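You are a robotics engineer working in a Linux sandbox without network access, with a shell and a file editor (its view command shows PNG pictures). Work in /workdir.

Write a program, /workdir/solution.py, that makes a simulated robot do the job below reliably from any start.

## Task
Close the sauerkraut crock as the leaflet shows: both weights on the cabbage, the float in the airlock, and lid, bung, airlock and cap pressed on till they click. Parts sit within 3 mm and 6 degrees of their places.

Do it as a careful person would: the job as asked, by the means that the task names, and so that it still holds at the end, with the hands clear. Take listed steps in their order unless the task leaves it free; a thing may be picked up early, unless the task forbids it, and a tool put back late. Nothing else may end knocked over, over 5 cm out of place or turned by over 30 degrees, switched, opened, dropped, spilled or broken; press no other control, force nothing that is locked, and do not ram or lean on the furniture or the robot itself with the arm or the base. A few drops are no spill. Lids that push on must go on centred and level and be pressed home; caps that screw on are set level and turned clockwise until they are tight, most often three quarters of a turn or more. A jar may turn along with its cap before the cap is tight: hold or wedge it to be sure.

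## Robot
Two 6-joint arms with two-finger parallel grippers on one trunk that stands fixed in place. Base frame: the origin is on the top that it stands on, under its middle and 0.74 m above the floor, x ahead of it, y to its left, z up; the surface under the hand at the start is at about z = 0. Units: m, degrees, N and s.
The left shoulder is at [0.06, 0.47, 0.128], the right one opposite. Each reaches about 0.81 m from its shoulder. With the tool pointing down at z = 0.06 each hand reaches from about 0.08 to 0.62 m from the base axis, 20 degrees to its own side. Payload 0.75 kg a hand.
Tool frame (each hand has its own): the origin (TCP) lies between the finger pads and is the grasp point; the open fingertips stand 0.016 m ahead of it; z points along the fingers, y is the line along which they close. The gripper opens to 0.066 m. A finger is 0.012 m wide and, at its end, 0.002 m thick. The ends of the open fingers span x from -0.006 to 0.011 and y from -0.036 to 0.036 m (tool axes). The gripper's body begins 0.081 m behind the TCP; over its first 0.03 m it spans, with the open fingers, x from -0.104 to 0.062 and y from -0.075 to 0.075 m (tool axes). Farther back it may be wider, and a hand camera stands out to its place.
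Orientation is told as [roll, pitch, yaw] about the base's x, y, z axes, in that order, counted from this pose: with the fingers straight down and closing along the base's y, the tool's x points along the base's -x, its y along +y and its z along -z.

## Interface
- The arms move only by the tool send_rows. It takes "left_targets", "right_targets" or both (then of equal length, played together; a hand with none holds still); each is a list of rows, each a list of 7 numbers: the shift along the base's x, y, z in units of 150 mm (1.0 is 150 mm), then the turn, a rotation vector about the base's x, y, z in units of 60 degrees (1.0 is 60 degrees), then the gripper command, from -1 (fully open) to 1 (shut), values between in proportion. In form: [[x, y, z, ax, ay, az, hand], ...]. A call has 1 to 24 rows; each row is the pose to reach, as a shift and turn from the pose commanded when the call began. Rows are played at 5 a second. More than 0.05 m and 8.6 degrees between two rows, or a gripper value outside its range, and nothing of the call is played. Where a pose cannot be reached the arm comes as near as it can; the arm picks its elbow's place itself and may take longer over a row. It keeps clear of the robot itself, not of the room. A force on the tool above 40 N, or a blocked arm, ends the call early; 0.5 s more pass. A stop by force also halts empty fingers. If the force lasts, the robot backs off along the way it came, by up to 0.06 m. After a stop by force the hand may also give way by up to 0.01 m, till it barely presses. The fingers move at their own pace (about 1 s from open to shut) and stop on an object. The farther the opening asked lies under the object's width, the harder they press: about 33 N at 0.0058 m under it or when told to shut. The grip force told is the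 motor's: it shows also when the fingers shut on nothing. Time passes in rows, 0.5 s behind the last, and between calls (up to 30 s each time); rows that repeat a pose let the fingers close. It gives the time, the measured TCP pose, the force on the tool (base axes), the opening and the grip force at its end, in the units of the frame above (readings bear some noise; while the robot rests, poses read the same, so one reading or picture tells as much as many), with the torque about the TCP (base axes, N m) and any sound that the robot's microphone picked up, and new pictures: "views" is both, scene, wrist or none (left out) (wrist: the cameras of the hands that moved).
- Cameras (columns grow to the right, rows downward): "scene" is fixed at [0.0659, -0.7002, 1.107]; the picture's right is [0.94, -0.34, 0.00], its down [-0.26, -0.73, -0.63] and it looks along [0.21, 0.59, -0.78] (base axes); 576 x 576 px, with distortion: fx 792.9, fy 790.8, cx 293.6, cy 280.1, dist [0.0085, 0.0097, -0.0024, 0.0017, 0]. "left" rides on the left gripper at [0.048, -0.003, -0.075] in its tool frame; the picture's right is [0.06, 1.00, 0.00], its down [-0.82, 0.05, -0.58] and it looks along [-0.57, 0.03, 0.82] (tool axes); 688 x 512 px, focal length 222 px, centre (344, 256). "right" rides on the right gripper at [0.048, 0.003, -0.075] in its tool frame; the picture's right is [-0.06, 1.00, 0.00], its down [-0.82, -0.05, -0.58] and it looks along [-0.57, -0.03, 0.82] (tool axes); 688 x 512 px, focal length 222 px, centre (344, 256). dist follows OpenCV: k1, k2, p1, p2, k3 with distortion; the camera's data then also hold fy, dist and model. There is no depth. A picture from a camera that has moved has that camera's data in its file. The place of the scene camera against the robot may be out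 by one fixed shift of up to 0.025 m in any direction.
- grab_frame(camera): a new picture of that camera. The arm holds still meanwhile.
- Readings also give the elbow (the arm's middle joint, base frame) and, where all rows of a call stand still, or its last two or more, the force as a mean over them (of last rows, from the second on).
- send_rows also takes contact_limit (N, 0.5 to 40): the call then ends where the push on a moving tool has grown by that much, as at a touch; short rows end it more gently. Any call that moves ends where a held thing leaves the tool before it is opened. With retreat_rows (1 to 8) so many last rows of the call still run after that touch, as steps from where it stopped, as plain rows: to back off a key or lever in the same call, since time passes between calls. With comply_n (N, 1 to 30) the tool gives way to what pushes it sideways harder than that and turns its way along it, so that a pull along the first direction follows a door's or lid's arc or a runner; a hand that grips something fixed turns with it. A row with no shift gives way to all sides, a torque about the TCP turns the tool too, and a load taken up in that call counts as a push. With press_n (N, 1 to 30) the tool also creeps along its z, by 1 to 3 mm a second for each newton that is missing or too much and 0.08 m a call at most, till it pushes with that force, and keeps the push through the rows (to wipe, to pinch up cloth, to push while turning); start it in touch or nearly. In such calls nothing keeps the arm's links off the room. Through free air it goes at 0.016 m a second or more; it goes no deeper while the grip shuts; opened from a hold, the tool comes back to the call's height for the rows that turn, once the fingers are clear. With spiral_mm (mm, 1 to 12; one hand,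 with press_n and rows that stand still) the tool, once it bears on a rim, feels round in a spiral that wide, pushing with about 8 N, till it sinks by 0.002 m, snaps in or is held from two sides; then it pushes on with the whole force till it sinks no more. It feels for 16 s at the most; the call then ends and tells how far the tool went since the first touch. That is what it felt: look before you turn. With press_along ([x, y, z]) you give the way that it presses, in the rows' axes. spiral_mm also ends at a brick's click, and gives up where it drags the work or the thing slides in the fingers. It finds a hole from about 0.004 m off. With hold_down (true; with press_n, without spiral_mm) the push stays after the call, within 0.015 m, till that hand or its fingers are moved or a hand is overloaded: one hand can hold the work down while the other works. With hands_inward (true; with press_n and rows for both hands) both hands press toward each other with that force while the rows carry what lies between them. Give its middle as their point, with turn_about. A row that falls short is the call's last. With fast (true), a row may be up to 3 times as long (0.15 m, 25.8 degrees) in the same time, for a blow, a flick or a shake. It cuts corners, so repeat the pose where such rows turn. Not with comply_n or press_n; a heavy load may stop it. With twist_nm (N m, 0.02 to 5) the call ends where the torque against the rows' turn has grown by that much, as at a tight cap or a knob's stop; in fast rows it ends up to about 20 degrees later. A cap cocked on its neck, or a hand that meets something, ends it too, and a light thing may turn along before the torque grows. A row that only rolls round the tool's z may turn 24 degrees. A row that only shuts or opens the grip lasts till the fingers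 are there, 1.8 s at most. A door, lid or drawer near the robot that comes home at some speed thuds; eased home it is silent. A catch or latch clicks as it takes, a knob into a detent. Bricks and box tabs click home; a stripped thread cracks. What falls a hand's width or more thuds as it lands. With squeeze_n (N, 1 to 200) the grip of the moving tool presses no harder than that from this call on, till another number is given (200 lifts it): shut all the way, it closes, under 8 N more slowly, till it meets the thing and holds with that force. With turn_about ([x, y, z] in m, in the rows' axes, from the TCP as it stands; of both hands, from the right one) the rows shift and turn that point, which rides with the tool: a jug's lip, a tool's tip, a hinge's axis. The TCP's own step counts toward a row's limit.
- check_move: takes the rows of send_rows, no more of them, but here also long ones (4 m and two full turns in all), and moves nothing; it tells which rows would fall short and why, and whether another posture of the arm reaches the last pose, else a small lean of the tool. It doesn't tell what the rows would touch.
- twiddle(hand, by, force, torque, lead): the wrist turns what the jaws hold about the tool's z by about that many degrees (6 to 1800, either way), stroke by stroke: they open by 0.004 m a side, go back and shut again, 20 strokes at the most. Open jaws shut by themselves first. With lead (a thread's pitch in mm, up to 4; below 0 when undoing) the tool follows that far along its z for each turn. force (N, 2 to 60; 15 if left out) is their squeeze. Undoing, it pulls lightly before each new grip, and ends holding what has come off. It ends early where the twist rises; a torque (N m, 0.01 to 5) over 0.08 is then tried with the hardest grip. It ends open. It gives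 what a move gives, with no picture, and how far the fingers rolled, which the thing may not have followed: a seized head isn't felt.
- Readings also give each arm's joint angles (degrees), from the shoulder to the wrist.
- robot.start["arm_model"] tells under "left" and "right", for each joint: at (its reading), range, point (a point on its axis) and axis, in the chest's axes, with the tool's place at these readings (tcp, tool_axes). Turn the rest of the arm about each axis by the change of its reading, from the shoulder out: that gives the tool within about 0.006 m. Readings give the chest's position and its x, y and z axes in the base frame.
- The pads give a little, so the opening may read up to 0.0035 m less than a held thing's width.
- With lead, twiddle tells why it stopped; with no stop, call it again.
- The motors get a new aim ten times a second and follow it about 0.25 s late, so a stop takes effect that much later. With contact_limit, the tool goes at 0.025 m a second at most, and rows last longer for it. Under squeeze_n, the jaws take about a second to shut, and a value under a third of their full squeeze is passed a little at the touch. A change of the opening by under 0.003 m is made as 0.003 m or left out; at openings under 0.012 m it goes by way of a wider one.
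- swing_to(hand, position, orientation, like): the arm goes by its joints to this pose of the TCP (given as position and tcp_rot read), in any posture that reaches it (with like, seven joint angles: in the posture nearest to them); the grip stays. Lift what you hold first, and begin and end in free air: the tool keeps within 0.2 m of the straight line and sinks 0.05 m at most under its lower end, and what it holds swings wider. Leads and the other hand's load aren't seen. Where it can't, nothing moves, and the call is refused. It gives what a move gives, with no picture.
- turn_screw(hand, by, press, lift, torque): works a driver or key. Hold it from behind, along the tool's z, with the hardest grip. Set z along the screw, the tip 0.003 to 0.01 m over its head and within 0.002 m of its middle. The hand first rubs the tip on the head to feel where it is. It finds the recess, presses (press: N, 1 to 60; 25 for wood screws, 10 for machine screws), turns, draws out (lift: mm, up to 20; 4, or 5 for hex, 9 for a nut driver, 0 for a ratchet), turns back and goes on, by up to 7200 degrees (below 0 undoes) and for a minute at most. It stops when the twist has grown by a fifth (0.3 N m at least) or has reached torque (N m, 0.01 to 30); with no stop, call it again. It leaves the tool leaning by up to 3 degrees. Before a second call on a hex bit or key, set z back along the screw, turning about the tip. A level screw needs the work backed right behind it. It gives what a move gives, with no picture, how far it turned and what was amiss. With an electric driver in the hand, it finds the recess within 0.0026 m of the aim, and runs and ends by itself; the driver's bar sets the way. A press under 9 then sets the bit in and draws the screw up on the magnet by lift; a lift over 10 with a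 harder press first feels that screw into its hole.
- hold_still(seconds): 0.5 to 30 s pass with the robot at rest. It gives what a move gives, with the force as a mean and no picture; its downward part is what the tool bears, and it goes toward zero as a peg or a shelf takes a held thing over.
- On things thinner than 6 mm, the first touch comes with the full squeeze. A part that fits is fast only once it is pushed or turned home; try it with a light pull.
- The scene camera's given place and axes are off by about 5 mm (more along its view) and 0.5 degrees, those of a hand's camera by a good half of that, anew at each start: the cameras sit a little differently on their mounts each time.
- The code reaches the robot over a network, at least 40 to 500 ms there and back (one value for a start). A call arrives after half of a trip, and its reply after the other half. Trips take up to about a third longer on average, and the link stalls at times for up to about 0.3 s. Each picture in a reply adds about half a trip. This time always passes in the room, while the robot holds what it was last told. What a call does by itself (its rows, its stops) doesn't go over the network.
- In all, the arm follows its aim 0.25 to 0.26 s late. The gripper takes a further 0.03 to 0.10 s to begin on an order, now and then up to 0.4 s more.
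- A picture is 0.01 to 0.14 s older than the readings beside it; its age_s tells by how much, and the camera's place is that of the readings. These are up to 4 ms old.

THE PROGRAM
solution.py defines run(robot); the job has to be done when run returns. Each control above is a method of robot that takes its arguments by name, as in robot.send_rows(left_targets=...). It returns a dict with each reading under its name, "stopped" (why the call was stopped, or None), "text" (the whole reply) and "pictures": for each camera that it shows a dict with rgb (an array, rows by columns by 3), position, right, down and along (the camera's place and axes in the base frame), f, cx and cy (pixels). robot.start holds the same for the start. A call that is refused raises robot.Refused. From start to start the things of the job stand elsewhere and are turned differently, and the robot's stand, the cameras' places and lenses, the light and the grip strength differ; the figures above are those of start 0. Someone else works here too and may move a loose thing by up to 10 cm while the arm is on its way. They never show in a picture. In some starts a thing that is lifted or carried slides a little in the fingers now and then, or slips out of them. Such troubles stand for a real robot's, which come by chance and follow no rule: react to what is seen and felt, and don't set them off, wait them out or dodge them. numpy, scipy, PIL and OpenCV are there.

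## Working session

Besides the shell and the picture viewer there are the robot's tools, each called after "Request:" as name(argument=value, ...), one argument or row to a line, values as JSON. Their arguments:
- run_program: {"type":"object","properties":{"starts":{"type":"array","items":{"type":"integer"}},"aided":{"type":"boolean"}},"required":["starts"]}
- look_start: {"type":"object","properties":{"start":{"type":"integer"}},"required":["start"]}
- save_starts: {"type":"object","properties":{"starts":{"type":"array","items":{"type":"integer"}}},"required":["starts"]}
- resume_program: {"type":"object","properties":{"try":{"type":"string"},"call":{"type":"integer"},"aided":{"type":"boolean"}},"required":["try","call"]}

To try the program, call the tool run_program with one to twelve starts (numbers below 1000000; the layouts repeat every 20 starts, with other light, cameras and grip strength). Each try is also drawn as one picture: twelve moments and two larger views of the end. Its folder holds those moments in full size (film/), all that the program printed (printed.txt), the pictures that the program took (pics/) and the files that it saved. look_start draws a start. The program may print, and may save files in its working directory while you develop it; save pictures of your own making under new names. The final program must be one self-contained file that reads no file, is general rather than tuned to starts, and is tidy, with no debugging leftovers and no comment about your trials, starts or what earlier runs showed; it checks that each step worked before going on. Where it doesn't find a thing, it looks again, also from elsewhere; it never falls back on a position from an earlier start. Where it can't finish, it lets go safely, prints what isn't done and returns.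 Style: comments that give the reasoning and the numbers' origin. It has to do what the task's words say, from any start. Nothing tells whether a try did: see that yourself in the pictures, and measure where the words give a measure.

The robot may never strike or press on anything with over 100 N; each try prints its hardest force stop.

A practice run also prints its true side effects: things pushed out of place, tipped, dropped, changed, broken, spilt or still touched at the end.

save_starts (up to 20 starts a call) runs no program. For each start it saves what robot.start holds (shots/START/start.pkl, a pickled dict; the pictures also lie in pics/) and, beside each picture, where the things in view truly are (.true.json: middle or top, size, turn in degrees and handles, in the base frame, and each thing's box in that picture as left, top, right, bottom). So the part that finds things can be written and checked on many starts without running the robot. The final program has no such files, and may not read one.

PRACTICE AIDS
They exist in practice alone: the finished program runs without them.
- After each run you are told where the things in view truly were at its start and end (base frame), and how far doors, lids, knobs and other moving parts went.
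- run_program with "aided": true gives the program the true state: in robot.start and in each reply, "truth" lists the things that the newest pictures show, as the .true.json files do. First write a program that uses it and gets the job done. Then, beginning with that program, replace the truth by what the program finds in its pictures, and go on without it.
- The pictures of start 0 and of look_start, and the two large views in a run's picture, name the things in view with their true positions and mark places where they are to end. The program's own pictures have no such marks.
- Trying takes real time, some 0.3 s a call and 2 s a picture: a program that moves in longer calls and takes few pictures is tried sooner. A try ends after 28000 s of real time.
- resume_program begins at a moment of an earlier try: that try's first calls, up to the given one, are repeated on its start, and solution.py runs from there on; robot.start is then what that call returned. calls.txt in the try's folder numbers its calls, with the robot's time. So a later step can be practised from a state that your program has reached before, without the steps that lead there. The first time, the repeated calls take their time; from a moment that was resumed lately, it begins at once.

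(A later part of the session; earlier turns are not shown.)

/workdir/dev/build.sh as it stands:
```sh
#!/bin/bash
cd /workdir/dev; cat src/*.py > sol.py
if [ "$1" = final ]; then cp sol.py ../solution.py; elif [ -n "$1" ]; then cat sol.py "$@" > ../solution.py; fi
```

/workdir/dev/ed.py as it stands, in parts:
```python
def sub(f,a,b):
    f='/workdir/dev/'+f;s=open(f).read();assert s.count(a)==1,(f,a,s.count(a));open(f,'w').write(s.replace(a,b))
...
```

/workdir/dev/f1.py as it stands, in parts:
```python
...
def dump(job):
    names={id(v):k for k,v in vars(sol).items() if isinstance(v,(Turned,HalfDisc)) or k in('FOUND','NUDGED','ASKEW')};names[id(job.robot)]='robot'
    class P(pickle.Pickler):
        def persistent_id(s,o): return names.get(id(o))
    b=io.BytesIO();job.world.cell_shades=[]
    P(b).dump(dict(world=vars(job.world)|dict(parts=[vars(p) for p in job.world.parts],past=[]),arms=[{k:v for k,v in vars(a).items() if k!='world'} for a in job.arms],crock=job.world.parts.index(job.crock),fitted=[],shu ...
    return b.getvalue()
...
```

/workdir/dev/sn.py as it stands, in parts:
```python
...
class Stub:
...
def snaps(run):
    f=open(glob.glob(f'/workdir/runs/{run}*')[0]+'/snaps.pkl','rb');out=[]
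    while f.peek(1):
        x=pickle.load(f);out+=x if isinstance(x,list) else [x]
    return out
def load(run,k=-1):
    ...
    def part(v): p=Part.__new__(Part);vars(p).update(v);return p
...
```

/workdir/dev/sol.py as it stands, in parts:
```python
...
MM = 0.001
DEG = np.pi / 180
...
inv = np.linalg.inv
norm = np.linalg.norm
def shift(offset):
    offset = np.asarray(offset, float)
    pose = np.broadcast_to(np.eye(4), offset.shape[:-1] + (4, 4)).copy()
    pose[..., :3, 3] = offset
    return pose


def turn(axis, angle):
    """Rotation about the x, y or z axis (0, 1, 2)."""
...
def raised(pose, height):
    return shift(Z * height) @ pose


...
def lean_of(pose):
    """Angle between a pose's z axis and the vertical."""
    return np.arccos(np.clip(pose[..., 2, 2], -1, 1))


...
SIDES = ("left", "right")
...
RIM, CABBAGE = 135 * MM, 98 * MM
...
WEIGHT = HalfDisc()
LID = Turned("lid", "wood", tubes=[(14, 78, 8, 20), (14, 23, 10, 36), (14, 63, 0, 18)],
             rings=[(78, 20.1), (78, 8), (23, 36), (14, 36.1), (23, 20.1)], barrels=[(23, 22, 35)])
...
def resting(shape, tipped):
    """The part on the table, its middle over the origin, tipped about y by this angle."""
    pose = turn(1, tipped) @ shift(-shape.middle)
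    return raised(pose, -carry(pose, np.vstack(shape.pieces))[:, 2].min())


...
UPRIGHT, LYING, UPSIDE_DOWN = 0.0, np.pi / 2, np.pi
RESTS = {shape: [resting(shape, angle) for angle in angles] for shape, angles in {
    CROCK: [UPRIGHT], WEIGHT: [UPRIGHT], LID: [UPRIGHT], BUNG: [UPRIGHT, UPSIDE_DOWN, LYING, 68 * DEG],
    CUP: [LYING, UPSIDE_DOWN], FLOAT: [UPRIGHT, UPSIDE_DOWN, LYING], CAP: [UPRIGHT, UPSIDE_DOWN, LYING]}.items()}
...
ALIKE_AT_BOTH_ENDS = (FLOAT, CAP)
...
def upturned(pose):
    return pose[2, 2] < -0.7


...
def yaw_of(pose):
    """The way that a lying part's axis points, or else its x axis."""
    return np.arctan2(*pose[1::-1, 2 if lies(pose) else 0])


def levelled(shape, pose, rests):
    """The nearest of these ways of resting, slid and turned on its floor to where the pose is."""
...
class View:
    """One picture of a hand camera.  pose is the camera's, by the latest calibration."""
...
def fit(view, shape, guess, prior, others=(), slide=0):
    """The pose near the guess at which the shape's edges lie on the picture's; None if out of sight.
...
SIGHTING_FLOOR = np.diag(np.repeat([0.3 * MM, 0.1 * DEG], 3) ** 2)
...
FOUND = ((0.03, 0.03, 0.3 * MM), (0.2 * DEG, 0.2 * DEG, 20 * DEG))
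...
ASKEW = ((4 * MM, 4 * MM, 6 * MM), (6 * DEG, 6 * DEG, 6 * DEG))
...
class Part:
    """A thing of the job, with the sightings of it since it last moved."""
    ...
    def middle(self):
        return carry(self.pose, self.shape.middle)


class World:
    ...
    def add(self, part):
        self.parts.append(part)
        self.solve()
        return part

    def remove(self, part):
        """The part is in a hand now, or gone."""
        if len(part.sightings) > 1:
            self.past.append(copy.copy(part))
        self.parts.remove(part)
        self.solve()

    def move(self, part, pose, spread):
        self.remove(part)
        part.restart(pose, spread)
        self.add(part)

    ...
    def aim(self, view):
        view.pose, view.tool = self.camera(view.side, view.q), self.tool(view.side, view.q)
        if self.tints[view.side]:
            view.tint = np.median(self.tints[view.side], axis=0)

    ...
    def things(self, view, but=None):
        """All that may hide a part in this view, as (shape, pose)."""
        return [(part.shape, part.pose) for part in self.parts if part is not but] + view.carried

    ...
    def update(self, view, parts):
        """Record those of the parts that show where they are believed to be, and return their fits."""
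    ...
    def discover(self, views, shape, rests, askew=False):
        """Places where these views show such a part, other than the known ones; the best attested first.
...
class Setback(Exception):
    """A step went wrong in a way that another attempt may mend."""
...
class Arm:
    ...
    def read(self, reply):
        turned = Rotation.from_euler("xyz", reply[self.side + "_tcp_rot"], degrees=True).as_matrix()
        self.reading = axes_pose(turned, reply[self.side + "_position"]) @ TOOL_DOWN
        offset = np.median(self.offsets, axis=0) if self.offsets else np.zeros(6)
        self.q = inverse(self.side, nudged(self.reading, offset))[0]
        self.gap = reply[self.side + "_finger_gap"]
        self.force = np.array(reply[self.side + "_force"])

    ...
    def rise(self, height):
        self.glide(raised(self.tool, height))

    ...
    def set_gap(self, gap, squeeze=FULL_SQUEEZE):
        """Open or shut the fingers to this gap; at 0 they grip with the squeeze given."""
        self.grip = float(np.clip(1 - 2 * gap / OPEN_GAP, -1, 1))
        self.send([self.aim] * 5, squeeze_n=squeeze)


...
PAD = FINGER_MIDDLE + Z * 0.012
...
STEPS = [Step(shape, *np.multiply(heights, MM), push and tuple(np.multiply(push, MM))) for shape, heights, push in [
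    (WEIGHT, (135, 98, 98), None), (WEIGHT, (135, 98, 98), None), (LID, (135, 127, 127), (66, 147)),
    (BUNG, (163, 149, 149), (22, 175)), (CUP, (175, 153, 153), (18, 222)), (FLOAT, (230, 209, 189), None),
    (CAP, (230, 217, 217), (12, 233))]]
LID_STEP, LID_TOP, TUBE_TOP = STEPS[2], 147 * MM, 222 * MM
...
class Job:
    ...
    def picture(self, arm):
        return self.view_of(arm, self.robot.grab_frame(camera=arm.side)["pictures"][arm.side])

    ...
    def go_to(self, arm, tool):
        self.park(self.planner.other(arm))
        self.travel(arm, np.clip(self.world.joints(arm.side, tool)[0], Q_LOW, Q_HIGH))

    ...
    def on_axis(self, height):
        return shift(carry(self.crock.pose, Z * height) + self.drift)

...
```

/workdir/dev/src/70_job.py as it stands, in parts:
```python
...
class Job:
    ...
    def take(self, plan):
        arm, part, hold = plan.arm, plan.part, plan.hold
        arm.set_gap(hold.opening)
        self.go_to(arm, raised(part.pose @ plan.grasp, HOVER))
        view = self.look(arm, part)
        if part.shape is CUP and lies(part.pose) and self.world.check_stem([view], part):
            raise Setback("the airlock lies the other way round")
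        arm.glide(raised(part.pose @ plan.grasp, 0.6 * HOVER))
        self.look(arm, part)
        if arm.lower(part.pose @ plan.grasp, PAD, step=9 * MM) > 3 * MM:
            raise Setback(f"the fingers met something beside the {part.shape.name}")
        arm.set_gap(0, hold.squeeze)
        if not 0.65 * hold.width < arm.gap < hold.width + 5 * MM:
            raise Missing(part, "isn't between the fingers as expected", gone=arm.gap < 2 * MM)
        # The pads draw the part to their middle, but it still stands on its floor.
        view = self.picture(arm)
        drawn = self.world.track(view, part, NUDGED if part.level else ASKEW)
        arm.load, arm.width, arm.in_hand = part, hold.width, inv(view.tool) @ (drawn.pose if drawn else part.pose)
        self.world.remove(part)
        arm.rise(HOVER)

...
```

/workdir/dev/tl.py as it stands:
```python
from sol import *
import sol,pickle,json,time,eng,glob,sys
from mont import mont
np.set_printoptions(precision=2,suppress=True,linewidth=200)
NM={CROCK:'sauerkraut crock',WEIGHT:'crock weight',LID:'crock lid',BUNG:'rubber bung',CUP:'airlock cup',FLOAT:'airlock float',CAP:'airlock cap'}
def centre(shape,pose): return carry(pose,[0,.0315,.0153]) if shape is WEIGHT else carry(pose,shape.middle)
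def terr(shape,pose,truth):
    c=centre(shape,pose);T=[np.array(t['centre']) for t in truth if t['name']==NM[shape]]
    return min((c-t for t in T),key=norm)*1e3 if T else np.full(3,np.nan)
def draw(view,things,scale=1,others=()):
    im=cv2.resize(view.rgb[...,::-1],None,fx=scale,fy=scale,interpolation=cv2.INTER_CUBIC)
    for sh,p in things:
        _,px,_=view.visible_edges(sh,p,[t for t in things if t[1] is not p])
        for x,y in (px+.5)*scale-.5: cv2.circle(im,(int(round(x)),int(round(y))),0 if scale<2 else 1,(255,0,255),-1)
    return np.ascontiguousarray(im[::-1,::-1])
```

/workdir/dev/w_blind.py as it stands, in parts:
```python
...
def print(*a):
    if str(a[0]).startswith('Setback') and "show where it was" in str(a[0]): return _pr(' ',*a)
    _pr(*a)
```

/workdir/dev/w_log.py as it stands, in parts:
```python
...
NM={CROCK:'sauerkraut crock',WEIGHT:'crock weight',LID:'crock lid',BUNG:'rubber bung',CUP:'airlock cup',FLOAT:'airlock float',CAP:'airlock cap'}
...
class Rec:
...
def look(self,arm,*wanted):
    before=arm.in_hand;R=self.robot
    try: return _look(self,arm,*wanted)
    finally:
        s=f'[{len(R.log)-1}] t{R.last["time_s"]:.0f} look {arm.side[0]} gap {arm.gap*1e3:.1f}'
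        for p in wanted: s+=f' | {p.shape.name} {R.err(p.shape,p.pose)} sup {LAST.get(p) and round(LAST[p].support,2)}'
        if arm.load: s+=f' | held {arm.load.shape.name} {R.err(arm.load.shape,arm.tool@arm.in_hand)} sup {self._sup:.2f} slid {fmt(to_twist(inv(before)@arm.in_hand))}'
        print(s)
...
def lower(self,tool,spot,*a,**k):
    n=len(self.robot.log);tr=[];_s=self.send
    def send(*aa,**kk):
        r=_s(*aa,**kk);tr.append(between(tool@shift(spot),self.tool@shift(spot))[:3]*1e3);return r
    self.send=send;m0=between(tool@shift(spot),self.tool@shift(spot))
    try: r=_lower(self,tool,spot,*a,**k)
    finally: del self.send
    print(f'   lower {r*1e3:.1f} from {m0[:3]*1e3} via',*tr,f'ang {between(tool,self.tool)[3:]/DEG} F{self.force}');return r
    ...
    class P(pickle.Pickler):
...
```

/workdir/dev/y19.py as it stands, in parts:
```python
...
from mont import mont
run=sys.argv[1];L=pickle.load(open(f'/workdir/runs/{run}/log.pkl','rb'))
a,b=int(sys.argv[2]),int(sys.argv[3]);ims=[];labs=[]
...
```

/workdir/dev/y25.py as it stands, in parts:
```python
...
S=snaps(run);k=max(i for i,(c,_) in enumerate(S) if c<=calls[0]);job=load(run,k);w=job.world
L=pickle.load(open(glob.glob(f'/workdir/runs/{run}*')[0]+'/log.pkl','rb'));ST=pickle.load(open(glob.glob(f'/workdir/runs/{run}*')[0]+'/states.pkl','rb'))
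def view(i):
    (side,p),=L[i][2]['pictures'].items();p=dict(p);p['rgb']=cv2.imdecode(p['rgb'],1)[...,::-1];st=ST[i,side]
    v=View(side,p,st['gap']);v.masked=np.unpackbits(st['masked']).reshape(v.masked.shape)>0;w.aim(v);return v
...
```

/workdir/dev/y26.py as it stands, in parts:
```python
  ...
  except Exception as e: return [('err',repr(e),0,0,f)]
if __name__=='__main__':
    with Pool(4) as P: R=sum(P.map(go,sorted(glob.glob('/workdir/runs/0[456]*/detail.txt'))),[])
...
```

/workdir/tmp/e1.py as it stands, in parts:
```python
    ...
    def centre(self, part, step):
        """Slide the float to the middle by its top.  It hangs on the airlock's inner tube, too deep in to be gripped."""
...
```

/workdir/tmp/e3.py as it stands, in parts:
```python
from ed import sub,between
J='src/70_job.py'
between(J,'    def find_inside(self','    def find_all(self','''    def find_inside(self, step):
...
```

```bash
cd /workdir/dev; nproc; cat > y27.py <<'E'
from sn import *
import re,os
from multiprocessing import Pool
def cases():
    for f in sorted(glob.glob('/workdir/runs/0[56]*/detail.txt')):
        d=f[:-10]
        if not all(os.path.exists(d+x) for x in('states.pkl','log.pkl','snaps.pkl')): continue
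        for m in re.finditer(r'found \[(\d+)\.\.(\d+)\] (\w+) (\w+) (.*)',open(f).read()): yield f.split('/')[3],int(m[1]),int(m[2]),m[3],m[4],m[5]
def setup(c):
    run,a,b,name=c[:4];d=f'/workdir/runs/{run}/'
    S=snaps(run);ks=[i for i,(x,_) in enumerate(S) if x<=a]
    job=load(run,max(ks));w=job.world
    L=pickle.load(open(d+'log.pkl','rb'));ST=pickle.load(open(d+'states.pkl','rb'))
    views=[]
    for i in range(a-1,b+1):
        if L[i][0]!='grab_frame' or i<S[max(ks)][0]: continue
        (side,p),=L[i][2]['pictures'].items();p=dict(p);p['rgb']=cv2.imdecode(p['rgb'],1)[...,::-1];st=ST[i,side]
        v=View(side,p,st['gap']);v.masked=np.unpackbits(st['masked']).reshape(v.masked.shape)>0;w.aim(v);views.append(v)
        v.carried=[({s.shape.name:s.shape for s in STEPS}[n],q) for n,q in st['carried']]
    T=[]
    for i in range(b+1):
        if L[i][2].get('truth') and L[i][2]['pictures']: ns={t['name'] for t in L[i][2]['truth']};T=L[i][2]['truth']+[t for t in T if t['name'] not in ns]
    step=STEPS[len(job.fitted)]
    if step.shape.name!=name: return None
    floor = step.seat if step.shape in (WEIGHT, LID) else LID_TOP
    rests = [raised(rest, height) for height in (0, floor) for rest in RESTS[step.shape] if not (upturned(rest) and step.shape in ALIKE_AT_BOTH_ENDS)]
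    rests += [raised(resting(step.shape, UPRIGHT), height) for height in (step.seat, step.mouth)]
    return job,w,views,T,step,rests
def agreement(w,views,part):
    w.add(part)
    for _ in range(2):
        for view in views:
            w.aim(view);part.sightings=[s for s in part.sightings if s[1] is not view.q];w.update(view,[part])
    R=[]
    for view in views:
        w.aim(view);R.append(fit(view,part.shape,part.pose,inv(SIGHTING_FLOOR),w.things(view,but=part)))
    R=[r for r in R if r];n=len(part.sightings);part.sightings=[];w.remove(part)
    return (np.average([r.support for r in R],weights=[r.seen for r in R]) if R else 0),n
def go(c):
    try:
        s=setup(c)
        if not s: return None
        job,w,views,T,step,rests=s;sh=step.shape;out=[]
        for askew in(0,1):
            for place in w.discover(views,sh,rests,askew)[:1]:
                m,_,f=place[0];part=Part(sh,f.pose,ASKEW) if askew else Part(sh,levelled(sh,f.pose,rests),FOUND)
                g,n=agreement(w,views,part);cc=centre(sh,part.pose);t=min([t for t in T if t['name']==NM[sh]],key=lambda t:norm(cc-t['centre']))
                out.append((askew,m,g,n,(cc-t['centre'])*1e3,lean_of(part.pose)/DEG,t['tilt'],t['centre'][2]))
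        return c,len(views),out
    except Exception as e: return c,repr(e),[]
if __name__=='__main__':
    C=list(cases());print(len(C))
    with Pool(4) as P: R=[r for r in P.map(go,C,1) if r]
    pickle.dump(R,open('/workdir/tmp/y27.pkl','wb'))
E
time timeout 560 python y27.py
```

```text
2
133
real	3m43.719s
user	7m11.562s
sys	0m3.770s
```

```bash
cd /workdir/dev; python - <<'E'
import pickle,numpy as np
np.set_printoptions(precision=0,suppress=True)
for c,n,out in pickle.load(open('/workdir/tmp/y27.pkl','rb')):
    print(c[0][:3],c[0][-3:],c[1],c[3][:4],c[4][:1],n,'|'.join(f" {'LA'[a]} m{m:.2f} g{g:.2f} n{k} e{np.linalg.norm(e):.0f} t{t:.0f}/{T:.0f}" for a,m,g,k,e,t,T,z in out), f'z{out[0][7]:.3f}' if out else '')
E
```

```text
051 480 256 airl l 4  L m1.82 g0.73 n4 e3 t90/90| A m1.85 g0.73 n4 e4 t90/90 z0.019
051 486 164 croc l TypeError('list indices must be integers or slices, not NoneType')  
051 486 180 croc l TypeError('list indices must be integers or slices, not NoneType')  
051 486 290 bung l 4  L m1.64 g0.46 n1 e7 t0/26| A m1.81 g0.85 n2 e3 t25/26 z0.170
051 486 308 bung l 4  L m1.64 g0.64 n2 e6 t0/26| A m1.79 g0.87 n2 e3 t24/26 z0.170
051 486 325 bung a 16  L m1.55 g0.47 n5 e6 t0/26| A m1.79 g0.90 n7 e3 t25/26 z0.170
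051 486 511 cap l 2  L m1.91 g1.00 n2 e13 t0/0| A m1.91 g1.00 n2 e8 t2/0 z0.008
051 486 581 cap a 16  L m1.46 g0.36 n2 e8 t0/30| A m1.73 g0.54 n4 e6 t9/30 z0.232
051 489 119 lid l 2  L m1.97 g0.98 n2 e0 t0/0| A m1.97 g0.98 n2 e1 t0/0 z0.018
051 492 52 weig l 2  L m1.94 g0.99 n2 e4 t0/0| A m1.94 g1.00 n2 e5 t5/0 z0.016
051 495 39 weig l 2  L m1.95 g0.99 n2 e3 t0/0| A m1.94 g1.00 n2 e4 t6/0 z0.016
052 486 40 weig l 2  L m1.90 g0.92 n2 e4 t0/0| A m1.90 g0.91 n2 e6 t1/0 z0.016
052 490 264 bung l 2  L m1.84 g0.96 n2 e6 t0/0| A m1.80 g0.94 n2 e7 t11/0 z0.013
052 492 39 weig l 2  L m1.94 g0.85 n2 e3 t0/0| A m1.93 g0.99 n2 e7 t7/0 z0.016
052 492 141 lid l 2  L m1.99 g0.99 n2 e2 t0/0| A m1.99 g0.99 n2 e2 t0/0 z0.018
052 497 53 weig l 2  L m1.91 g0.90 n2 e4 t0/0| A m1.91 g0.96 n2 e4 t9/0 z0.016
053 488 132 lid l 2  L m1.96 g0.97 n2 e2 t0/0| A m1.96 g0.97 n2 e3 t0/0 z0.018
053 498 211 airl l 4  L m1.88 g0.93 n3 e8 t90/90| A m1.88 g0.93 n3 e8 t91/90 z0.019
053 600 39 weig l 2  L m1.82 g0.98 n2 e3 t0/0| A m1.81 g0.88 n2 e6 t6/0 z0.016
053 603 39 weig l 2  L m1.95 g0.89 n2 e1 t0/0| A m1.95 g0.96 n2 e5 t8/0 z0.016
053 609 39 weig l 2  L m1.93 g0.97 n2 e3 t0/0| A m1.94 g0.98 n2 e4 t11/0 z0.016
053 615 99 weig l 2  L m1.91 g0.96 n2 e1 t0/0| A m1.92 g0.97 n2 e3 t5/0 z0.016
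059 617 180 lid l 2  L m1.98 g1.00 n2 e6 t0/0| A m1.98 g1.00 n2 e6 t0/0 z0.018
059 619 177 bung l 2  L m1.87 g0.96 n2 e1 t0/0| A m1.83 g0.99 n2 e4 t2/0 z0.013
059 620 39 weig l 2  L m1.93 g0.98 n2 e3 t0/0| A m1.95 g0.99 n2 e6 t2/0 z0.016
059 621 39 weig l 2  L m1.91 g0.99 n2 e3 t0/0| A m1.91 g0.95 n2 e2 t7/0 z0.016
061 625 39 weig l 2  L m1.94 g0.98 n2 e2 t0/0| A m1.94 g0.97 n2 e6 t12/0 z0.016
062 629 79 weig l 2  L m1.89 g0.90 n2 e3 t0/0| A m1.86 g0.93 n2 e6 t21/0 z0.114
062 629 106 croc l TypeError('list indices must be integers or slices, not NoneType')  
062 629 145 weig l 2  L m1.78 g0.83 n2 e11 t0/0| A m1.76 g0.86 n2 e16 t19/0 z0.114
062 629 213 lid l TypeError('list indices must be integers or slices, not NoneType')  
062 629 244 lid l TypeError('list indices must be integers or slices, not NoneType')  
062 629 311 airl l 2  L m1.74 g0.88 n2 e1 t90/90| A m1.77 g0.92 n2 e3 t88/90 z0.018
062 629 368 lid l TypeError('list indices must be integers or slices, not NoneType')  
062 629 393 lid l TypeError('list indices must be integers or slices, not NoneType')  
062 630 50 croc l TypeError('list indices must be integers or slices, not NoneType')  
062 630 85 weig l 2  L m1.85 g0.74 n2 e36 t0/0| A m1.85 g0.94 n2 e2 t3/0 z0.114
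062 630 132 weig l 4  L m1.88 g0.90 n4 e4 t0/0| A m1.88 g0.92 n4 e5 t2/0 z0.114
062 630 219 weig l 2  L m1.85 g0.84 n2 e4 t0/0| A m1.85 g0.93 n2 e5 t4/0 z0.016
062 630 233 weig l 2  L m1.84 g0.81 n2 e4 t0/0| A m1.90 g0.92 n2 e5 t4/0 z0.016
062 630 268 croc l TypeError('list indices must be integers or slices, not NoneType')  
062 630 350 lid l TypeError('list indices must be integers or slices, not NoneType')  
062 630 375 lid l TypeError('list indices must be integers or slices, not NoneType')  
062 630 414 lid l TypeError('list indices must be integers or slices, not NoneType')  
062 630 447 lid l TypeError('list indices must be integers or slices, not NoneType')  
062 630 488 lid l TypeError('list indices must be integers or slices, not NoneType')  
062 630 521 lid l TypeError('list indices must be integers or slices, not NoneType')  
062 631 124 lid l 2  L m1.93 g0.97 n2 e1 t0/0| A m1.93 g0.97 n2 e2 t0/0 z0.018
062 631 221 lid l TypeError('list indices must be integers or slices, not NoneType')  
062 631 356 lid l TypeError('list indices must be integers or slices, not NoneType')  
062 632 79 weig l 2  L m1.50 g0.78 n2 e3 t0/0| A m1.72 g0.79 n2 e18 t13/0 z0.114
062 632 127 weig l 2  L m1.52 g0.59 n1 e9 t0/0| A m1.71 g0.77 n2 e19 t25/0 z0.114
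062 632 179 lid l TypeError('list indices must be integers or slices, not NoneType')  
062 632 204 lid l TypeError('list indices must be integers or slices, not NoneType')  
062 632 245 lid l TypeError('list indices must be integers or slices, not NoneType')  
062 633 75 weig l 2  L m1.90 g0.94 n2 e3 t0/0| A m1.91 g0.98 n2 e3 t8/0 z0.016
062 633 129 weig l 2  L m1.86 g0.83 n2 e3 t0/0| A m1.86 g0.94 n2 e5 t1/0 z0.114
062 633 221 lid l TypeError('list indices must be integers or slices, not NoneType')  
062 633 281 lid l TypeError('list indices must be integers or slices, not NoneType')  
062 633 348 lid l TypeError('list indices must be integers or slices, not NoneType')  
062 634 154 lid l TypeError('list indices must be integers or slices, not NoneType')  
062 634 210 lid l TypeError('list indices must be integers or slices, not NoneType')  
062 634 250 lid l TypeError('list indices must be integers or slices, not NoneType')  
062 634 293 lid l TypeError('list indices must be integers or slices, not NoneType')  
062 634 353 cap l 2  L m1.87 g0.99 n2 e5 t0/0| A m1.89 g1.00 n2 e5 t33/0 z0.008
062 634 379 lid l TypeError('list indices must be integers or slices, not NoneType')  
062 635 121 weig l 2  L m1.70 g0.93 n2 e3 t0/0| A m1.67 g0.84 n2 e5 t11/0 z0.114
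062 635 244 airl l 2  L m1.75 g0.87 n2 e3 t90/90| A m1.75 g0.86 n2 e3 t90/90 z0.019
062 635 256 airl l 2  L m1.74 g0.82 n2 e3 t90/90| A m1.69 g0.79 n2 e4 t90/90 z0.019
062 635 311 lid l TypeError('list indices must be integers or slices, not NoneType')  
062 635 365 lid l TypeError('list indices must be integers or slices, not NoneType')  
062 636 131 weig l 4  L m1.88 g0.94 n4 e3 t0/0| A m1.41 g0.65 n3 e33 t12/0 z0.114
062 636 158 weig l 4  L m1.78 g0.76 n4 e9 t0/0| A m1.95 g0.96 n4 e1 t2/0 z0.114
062 636 183 weig l 4  L m1.84 g0.67 n3 e17 t0/0| A m1.67 g0.72 n3 e17 t3/0 z0.114
062 636 210 weig l 4  L m1.83 g0.93 n4 e1 t0/0| A m1.95 g0.98 n4 e2 t2/0 z0.114
062 636 228 weig l 10  L m1.93 g0.93 n10 e3 t0/0| A m1.95 g0.94 n10 e1 t2/0 z0.114
062 636 270 weig l 4  L m1.80 g0.87 n4 e4 t0/0| A m1.93 g0.95 n4 e3 t3/0 z0.114
062 638 52 croc l TypeError('list indices must be integers or slices, not NoneType')  
062 638 88 weig l 2  L m1.60 g0.94 n2 e8 t0/0| A m1.63 g0.82 n2 e33 t6/0 z0.114
062 638 112 croc l TypeError('list indices must be integers or slices, not NoneType')  
062 638 150 weig l 2  L m1.77 g0.83 n2 e9 t0/0| A m1.86 g0.84 n2 e9 t3/0 z0.114
062 638 267 airl l 2  L m1.76 g0.88 n2 e8 t90/90| A m1.78 g0.89 n2 e8 t90/90 z0.019
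062 638 299 lid l TypeError('list indices must be integers or slices, not NoneType')  
062 638 343 lid l TypeError('list indices must be integers or slices, not NoneType')  
062 638 419 cap l 2  L m1.91 g0.99 n2 e8 t0/0| A m1.90 g0.98 n2 e9 t1/0 z0.008
062 639 91 weig l 2  L m1.90 g0.92 n2 e1 t0/0| A m1.93 g0.96 n2 e2 t11/0 z0.016
062 639 192 lid l TypeError('list indices must be integers or slices, not NoneType')  
062 639 215 lid l TypeError('list indices must be integers or slices, not NoneType')  
062 639 282 airl l 2  L m1.72 g0.77 n2 e5 t90/90| A m1.71 g0.77 n2 e5 t90/90 z0.019
062 640 74 weig l 2  L m1.84 g0.94 n2 e3 t0/0| A m1.86 g0.89 n2 e3 t9/0 z0.114
062 640 116 weig l 2  L m1.79 g0.88 n2 e3 t0/0| A m1.79 g0.94 n2 e3 t8/0 z0.114
062 640 167 lid l TypeError('list indices must be integers or slices, not NoneType')  
062 640 271 lid l TypeError('list indices must be integers or slices, not NoneType')  
062 657 147 croc l TypeError('list indices must be integers or slices, not NoneType')  
062 657 216 bung l 2  L m1.86 g0.94 n2 e4 t0/0| A m1.80 g0.90 n2 e5 t4/0 z0.013
062 657 368 lid l TypeError('list indices must be integers or slices, not NoneType')  
063 641 59 weig l 3  L m1.92 g0.96 n3 e2 t0/0| A m1.93 g0.97 n3 e5 t0/0 z0.114
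063 641 110 weig l 3  L m1.83 g0.95 n3 e3 t0/0| A m1.82 g0.96 n3 e6 t1/0 z0.114
063 642 70 weig l 3  L m1.93 g0.90 n3 e4 t0/0| A m1.91 g0.91 n3 e4 t4/0 z0.114
063 642 145 weig l 3  L m1.89 g0.93 n3 e4 t0/0| A m1.87 g0.95 n3 e4 t1/0 z0.114
063 643 64 weig l 3  L m1.96 g0.95 n3 e2 t0/0| A m1.97 g0.97 n3 e5 t0/0 z0.114
063 643 147 weig l 3  L m1.87 g0.83 n3 e1 t0/0| A m1.89 g0.92 n3 e4 t3/0 z0.114
063 644 254 weig a KeyError((253, 'right'))  
063 644 347 weig l 16  L m1.48 g0.69 n3 e658 t0/140| A m1.49 g0.52 n8 e13 t17/140 z0.020
063 644 433 weig l 17  L m1.37 g0.44 n1 e261 t0/0| A m1.50 g0.47 n6 e19 t25/140 z0.114
063 644 479 weig l 10  L m1.28 g0.50 n3 e249 t0/0| A m1.39 g0.46 n4 e259 t34/0 z0.114
063 644 510 weig l 10  L m1.32 g0.36 n2 e688 t0/140| A m1.30 g0.66 n3 e696 t6/140 z0.020
063 644 541 weig l 16  L m1.37 g0.50 n3 e284 t0/0| A m1.50 g0.37 n2 e88 t16/140 z0.114
063 645 58 weig l 3  L m1.93 g0.95 n3 e3 t0/0| A m1.92 g0.96 n3 e3 t1/0 z0.114
063 645 139 weig l 3  L m1.80 g0.77 n3 e5 t0/0| A m1.96 g0.90 n3 e6 t20/0 z0.114
063 646 61 weig l 3  L m1.81 g0.67 n2 e14 t0/22| A m1.90 g0.94 n3 e4 t21/22 z0.126
063 646 158 weig l 3  L m1.93 g0.90 n3 e3 t0/0| A m1.94 g0.97 n3 e8 t4/0 z0.114
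063 647 54 weig l 2  L m1.94 g1.00 n2 e4 t0/0| A m1.93 g0.99 n2 e4 t7/0 z0.016
063 647 120 weig a 3  L m1.54 g0.29 n2 e38 t0/11| A m1.95 g0.48 n2 e11 t11/11 z0.142
063 648 66 weig l 11  L m1.76 g0.83 n9 e4 t0/0| A m1.77 g0.82 n9 e3 t1/0 z0.114
063 648 124 weig l 3  L m1.74 g0.73 n3 e1 t0/0| A m1.76 g0.82 n3 e5 t10/0 z0.114
063 649 39 weig l 2  L m1.87 g0.92 n2 e4 t0/0| A m1.89 g0.88 n2 e8 t6/0 z0.016
063 649 82 weig l 3  L m1.89 g0.92 n3 e2 t0/0| A m1.89 g0.95 n3 e3 t1/0 z0.114
063 649 109 weig l 2  L m1.91 g0.98 n2 e3 t0/0| A m1.92 g0.99 n2 e5 t3/0 z0.016
063 649 149 weig l 3  L m1.78 g0.74 n3 e9 t0/16| A m1.83 g0.82 n3 e3 t20/16 z0.121
063 649 192 weig l 3  L m1.78 g0.81 n3 e8 t0/16| A m1.84 g0.75 n3 e5 t28/16 z0.121
063 650 49 weig l 2  L m1.93 g0.99 n2 e5 t0/0| A m1.94 g0.99 n2 e6 t6/0 z0.016
063 650 86 weig l 3  L m1.94 g0.94 n3 e3 t0/0| A m1.96 g0.96 n3 e4 t1/0 z0.114
063 650 152 weig a 11  L m1.63 g0.51 n6 e30 t0/105| A m1.85 g0.56 n5 e19 t9/105 z0.127
063 650 190 weig l 11  L m1.63 g0.52 n6 e40 t0/105| A m1.77 g0.58 n7 e27 t21/105 z0.127
063 650 225 weig l 5  L m1.46 g0.50 n1 e30 t0/105| A m1.48 g0.56 n2 e24 t8/105 z0.127
063 650 246 weig l 5  L m1.48 g0.50 n2 e30 t0/105| A m1.48 g0.49 n1 e8 t26/105 z0.127
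063 650 267 weig l 5  L m1.46 g0.53 n2 e30 t0/105| A m1.47 g0.68 n3 e279 t11/105 z0.127
063 650 288 weig l 5  L m1.41 g0.50 n3 e30 t0/105| A m1.56 g0.28 n2 e21 t28/105 z0.127
063 651 75 weig l 3  L m1.82 g0.74 n3 e6 t0/0| A m1.87 g0.94 n3 e4 t2/0 z0.114
063 651 148 weig l 17  L m1.66 g0.92 n12 e2 t0/0| A m1.71 g0.74 n10 e16 t17/0 z0.114
063 656 65 weig l 3  L m1.92 g0.97 n3 e3 t0/0| A m1.91 g0.97 n3 e4 t1/0 z0.114
063 656 155 weig l 3  L m1.92 g0.75 n2 e11 t0/0| A m1.98 g1.00 n3 e5 t2/0 z0.114
```

```bash
cd /workdir/dev; PYTHONPATH=. python - <<'E'
from ed import *
f='src/70_job.py'
sub(f,'''        if arm.lower(part.pose @ plan.grasp, PAD, step=9 * MM) > 3 * MM:
            raise Setback(f"the fingers met something beside the {part.shape.name}")
''','''        short = arm.lower(part.pose @ plan.grasp, PAD, step=9 * MM)
        if short > 3 * MM:
            if part.middle[2] > CABBAGE:
                # Nothing else is up there, so the part itself must lie higher than it seemed, and so askew.
                self.world.move(part, raised(part.pose, short / 2), ASKEW)
            raise Setback(f"the fingers met something beside the {part.shape.name}")
''')
E
cat > w_two.py <<'E'

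del STEPS[2:]
E
./build.sh w_log.py w_two.py; sed -n 146,158p /workdir/runs/063_start649/calls.txt | cut -c1-150
```

```text
146 310.3 s send_rows
147 314.2 s send_rows
148 314.4 s grab_frame
149 316.9 s send_rows
150 317.1 s grab_frame
151 322.6 s send_rows
152 322.8 s grab_frame
153 327.6 s send_rows
154 331.3 s send_rows
155 336.6 s send_rows
156 336.8 s grab_frame
157 338.8 s send_rows
158 339.0 s grab_frame
```

Request:
resume_program(
  try="063_start649",
  call=152,
  aided=true,
)

```text
start 649: the program ran to its end; ended at 323 s after 0 calls; force stops 0; side effects: none; picture: runs/064_start649/film.png
truly, at the start (base frame, m): sauerkraut crock middle [0.342, 0.058, 0.068], turned -137.0 degrees; crock weight middle [0.422, 0.485, 0.016], turned 19.0 degrees; crock weight middle [0.433, 0.272, 0.016], turned 138.0 degrees; airlock float middle [0.243, 0.302, 0.018], turned 48.0 degrees; crock lid middle [0.205, -0.252, 0.018], turned -166.0 degrees; rubber bung middle [0.3, 0.303, 0.013], turned 153.0 degrees; airlock cup middle [0.544, -0.005, 0.019], turned 177.0 degrees; airlock cap middle [0.478, -0.235, 0.008], turned -173.0 degrees
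truly, at the end (base frame, m): sauerkraut crock middle [0.342, 0.058, 0.068], turned -137.0 degrees; crock weight middle [0.37, 0.068, 0.114], turned -70.0 degrees; crock weight middle [0.313, 0.05, 0.121], turned 109.0 degrees; airlock float middle [0.243, 0.302, 0.018], turned 48.0 degrees; crock lid middle [0.205, -0.252, 0.018], turned -166.0 degrees; airlock cup middle [0.544, -0.005, 0.019], turned 177.0 degrees; airlock cap middle [0.478, -0.235, 0.008], turned -173.0 degrees; canning jar middle [0.7, -0.52, 0.083], turned -77.0 degrees
Traceback (most recent call last):
  File "solution.py", line 2117, in run
    _run(R);print('END MB',__import__('resource').getrusage(0).ru_maxrss//1024,'cpu',round(time.process_time()),'t',R.last['time_s'],'calls',len(R.log))
    ~~~~^^^
  File "solution.py", line 1968, in run
    Job(robot).work()
    ~~~^^^^^^^
  File "solution.py", line 1422, in __init__
    self.overview = [self.view_of(arm, robot.start["pictures"][arm.side]) for arm in self.arms]
                                       ~~~~~~~~~~~~~~~~~~~~~~~^^^^^^^^^^
KeyError: 'right'
```

```bash
cd /workdir/dev; cat > w_res.py <<'E'

_run3=run
def run(robot):
    st=dict(robot.hold_still(seconds=.5));st['pictures']={}
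    for s in SIDES:
        r=robot.grab_frame(camera=s);st['pictures'][s]=r['pictures'][s];st['truth']=r.get('truth')
    class P:
        start=st
        def __getattr__(s,n): return getattr(robot,n)
    _run3(P())
E
./build.sh w_log.py w_two.py w_res.py
```

```text
(no output)
```

Request:
resume_program(
  try="063_start649",
  call=151,
  aided=true,
)

```text
start 649: the program ran to its end; ended at 1399 s after 374 calls; force stops 0; side effects: none; picture: runs/065_start649/film.png
truly, at the start (base frame, m): sauerkraut crock middle [0.342, 0.058, 0.068], turned -137.0 degrees; crock weight middle [0.422, 0.485, 0.016], turned 19.0 degrees; crock weight middle [0.433, 0.272, 0.016], turned 138.0 degrees; airlock float middle [0.243, 0.302, 0.018], turned 48.0 degrees; crock lid middle [0.205, -0.252, 0.018], turned -166.0 degrees; rubber bung middle [0.3, 0.303, 0.013], turned 153.0 degrees; airlock cup middle [0.544, -0.005, 0.019], turned 177.0 degrees; airlock cap middle [0.478, -0.235, 0.008], turned -173.0 degrees
truly, at the end (base frame, m): sauerkraut crock middle [0.342, 0.058, 0.068], turned -137.0 degrees; crock weight middle [0.372, 0.068, 0.114], turned -70.0 degrees; crock weight middle [0.312, 0.049, 0.114], turned 111.0 degrees; airlock float middle [0.243, 0.302, 0.018], turned 48.0 degrees; crock lid middle [0.205, -0.252, 0.018], turned -166.0 degrees; rubber bung middle [0.3, 0.303, 0.013], turned 153.0 degrees; airlock cup middle [0.544, -0.005, 0.019], turned 177.0 degrees; airlock cap middle [0.478, -0.235, 0.008], turned -173.0 degrees; canning jar middle [0.7, -0.52, 0.083], turned -77.0 degrees; leaflet middle [0.709, 0.335, 0.133], turned -89.0 degrees
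Setback: the weight is nowhere to be seen
Setback: the weight is nowhere to be seen
Setback: the weight doesn't show where it was
Setback: the weight doesn't show where it was
Setback: the weight doesn't show where it was
Setback: the weight doesn't show where it was
Setback: the left arm was stopped: stopped in row 7 (left hand): the held thing left the tool; the commanded p
Setback: the weight is nowhere to be seen
Setback: the weight doesn't show where it was
Setback: the weight doesn't show where it was
Not done: the weight isn't in its place; the weight isn't in its place.
END MB 437 cpu 142 t 1399.0 calls 372
```

```bash
cd /workdir/runs; cat 065_start649/detail.txt | cut -c1-230 | head -90
```

```text
survey cpu 13 406.4
   crock [340.  59.  68.] 13 err[-1.5  0.5 -0.1] tilt 0.1/0
   lid [ 205. -253.   18.] 13 err[ 0.2 -0.6 -0.1] tilt 0.2/0
   weight [490. -50.   7.] 5 err[ 125.4 -117.6  -99. ] tilt 0.1/0
   cap [ 478. -234.    7.] 9 err[-0.2  1.  -0.5] tilt 0.2/0
   bung [297. 303.  14.] 8 err[-2.9  0.1  0.5] tilt 0.1/0
   float [240. 301.  18.] 6 err[-3.5 -0.7  0. ] tilt 0.2/0
   airlock [543.  -4.  18.] 8 err[-1.4  1.3 -0.9] tilt 90.1/90
   left dq [1.1, -0.2, 0.21, -3.02, 0.85, 0.25] sd [0.16, 0.1, 0.15, 0.03, 0.1, 0.4] mount [ 0.3  0.9 -0.9]mm [ 0.1  0.1 -0. ]deg base [0.9 1.5 1.1] 1.0
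   right dq [0.12, 0.27, -0.22, 0.73, -0.12, 1.33] sd [0.16, 0.09, 0.15, 0.03, 0.11, 0.4] mount [ 0.4  1.4 -0.5]mm [-0.1 -0.1  0. ]deg base [-0.9 -1.6  0.4] 1.0
[34] t424 look l gap 65.5 | crock err[-1.5  0.5 -0.1] tilt 0.1/0 sup 0.8
Setback: the weight is nowhere to be seen
[77] t553 look l gap 65.5 | crock err[-1.5  0.4 -0.1] tilt 0.1/0 sup 0.78
Setback: the weight is nowhere to be seen
[120] t683 look l gap 65.5 | crock err[-1.6  0.4 -0.1] tilt 0.1/0 sup 0.79
   found [121..129] weight level [ 489. -120.    7.] err[ 124.6 -187.8  -98.7] tilt 0.1/0
== take weight right  2.7 lean 20 at [490. -50.   7.] to [340.  58.  98.]
[132] t721 look r gap 27.0 | weight err[ 125.2 -117.6  -99. ] tilt 0.1/0 sup None
Setback: the weight doesn't show where it was
   found [136..160] weight level [490. -45.   7.] err[ 124.8 -113.5  -98.7] tilt 0.0/0
== take weight right  2.4 lean 20 at [ 489. -120.    7.] to [341.  58.  98.]
[163] t809 look r gap 27.0 | weight err[ 124.3 -187.8  -98.7] tilt 0.1/0 sup None
Setback: the weight doesn't show where it was
   found [167..175] weight level [ 486. -118.    7.] err[ 121.3 -185.   -98.7] tilt 0.1/0
== take weight right  2.8 lean 20 at [ 486. -118.    7.] to [340.  58.  98.]
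[180] t859 look r gap 27.0 | weight err[ 121.3 -184.9  -98.7] tilt 0.1/0 sup None
Setback: the weight doesn't show where it was
   found [184..193] weight level [ 486. -116.    8.] err[ 121.1 -183.3  -98.7] tilt 0.1/0
== take weight right  2.8 lean 20 at [490. -45.   7.] to [340.  58.  98.]
[198] t916 look r gap 27.0 | weight err[ 124.9 -113.3  -98.7] tilt 0.0/0 sup None
Setback: the weight doesn't show where it was
   found [202..227] weight askew [310.  68. 126.] err[-6.8 16.8 14.1] tilt 9.9/16
   sits weight False [-8.6 16.4 16.1]mm [  7.8   8.6 109.7]deg
== take weight left  6.8 lean 13 at [310.  68. 126.] to [341.  60.  99.]
   relocate weight [ 0.2 -3.2 -0.3]mm [-9.6 -2.4 -1. ]deg
[230] t1010 look l gap 26.7 | weight err[-8.3 19.4 12.3] tilt 17.4/16 sup 0.75
[232] t1014 look l gap 26.7 | weight err[-8.4 19.3 13.6] tilt 17.6/16 sup 0.84
   lower 0.3 from [-0.4 -1.2 31.9] via [ 0.   0.7 23.3] [ 0.4 -0.1 16.4] [-0.1  1.   7.5] [ 1.7 -0.6  2.2] [-0.5  0.2  0.3] ang [ 0.3  0.6 -0.1] F[-0.2  0.2  1.8]
  [240] send_rows: stopped in row 7 (left hand): the held thing left the tool; the commanded pose is now the measured one []
Setback: the left arm was stopped: stopped in row 7 (left hand): the held thing left the tool; the commanded pose is now the measured one
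   glide miss [ 0.9 -2.5  9.9]mm [-1.1 -0.9 -0.3]deg F[ 0.3 -0.5 -4.1]
[247] t1040 look l gap 65.8 | crock err[-0.8  2.4 -0. ] tilt 0.2/0 sup 0.75
Setback: the weight is nowhere to be seen
[290] t1167 look l gap 65.8 | crock err[-0.8  2.4 -0. ] tilt 0.2/0 sup 0.73
   found [291..330] weight level [332.  86. 143.] err[17.9 42.1 36.5] tilt 0.2/0
   sits weight False [-1.1  1.  36.7]mm [ 0.1  0.1 18.6]deg
== take weight left  0.9 lean 0 at [332.  86. 143.] to [341.  60.  98.]
[333] t1294 look l gap 26.7 | weight err[17.9 42.2 36.5] tilt 0.2/0 sup None
Setback: the weight doesn't show where it was
[339] t1305 look l gap 65.8 | crock err[-0.7  2.4 -0.1] tilt 0.1/0 sup 0.77
   found [340..364] weight level [332.  87. 143.] err[18.2 42.7 36.4] tilt 0.2/0
   sits weight False [-1.1  1.7 36.6]mm [ 0.1  0.1 18.2]deg
== take weight left  1.2 lean 0 at [332.  87. 143.] to [341.  60.  98.]
[367] t1388 look l gap 26.7 | weight err[18.2 42.7 36.4] tilt 0.2/0 sup None
Setback: the weight doesn't show where it was
Not done: the weight isn't in its place; the weight isn't in its place.
END MB 437 cpu 142 t 1399.0 calls 372
```

```bash
cd /workdir/dev; cat > w_tilt.py <<'E'

# ---- practice only: the second weight is let go partly over the first
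del STEPS[2:]
_rng=np.random.default_rng(int(time.time()*1e3)%2**31);WT={'done':False}
_ins2=Job.insert
def ins2(self,arm,step,goal):
    if WT['done'] or not self.fitted: return _ins2(self,arm,step,goal)
    WT['done']=True;dy,da=_rng.uniform(5,16),_rng.uniform(-14,14)*(_rng.random()<.6)
    def over(h): return self.on_axis(h)@turn(2,yaw_of(goal)+da*DEG)@shift(np.array([0,-dy*MM,0]))@inv(arm.in_hand)
    self.go_to(arm,over(.175));self.look(arm,self.crock);arm.lower(over(.14),arm.in_hand[:3,3],step=9*MM,within=3*MM);arm.lower(over(.12),arm.in_hand[:3,3],step=9*MM,within=3*MM)
    arm.set_gap(arm.width+.012);arm.load,ld=None,arm.load;arm.rise(.03);arm.set_gap(0);arm.load=ld
    print('DROP',round(dy),round(da));raise Setback('slipped')
Job.insert=ins2
E
./build.sh w_log.py w_tilt.py
```

```text
(no output)
```

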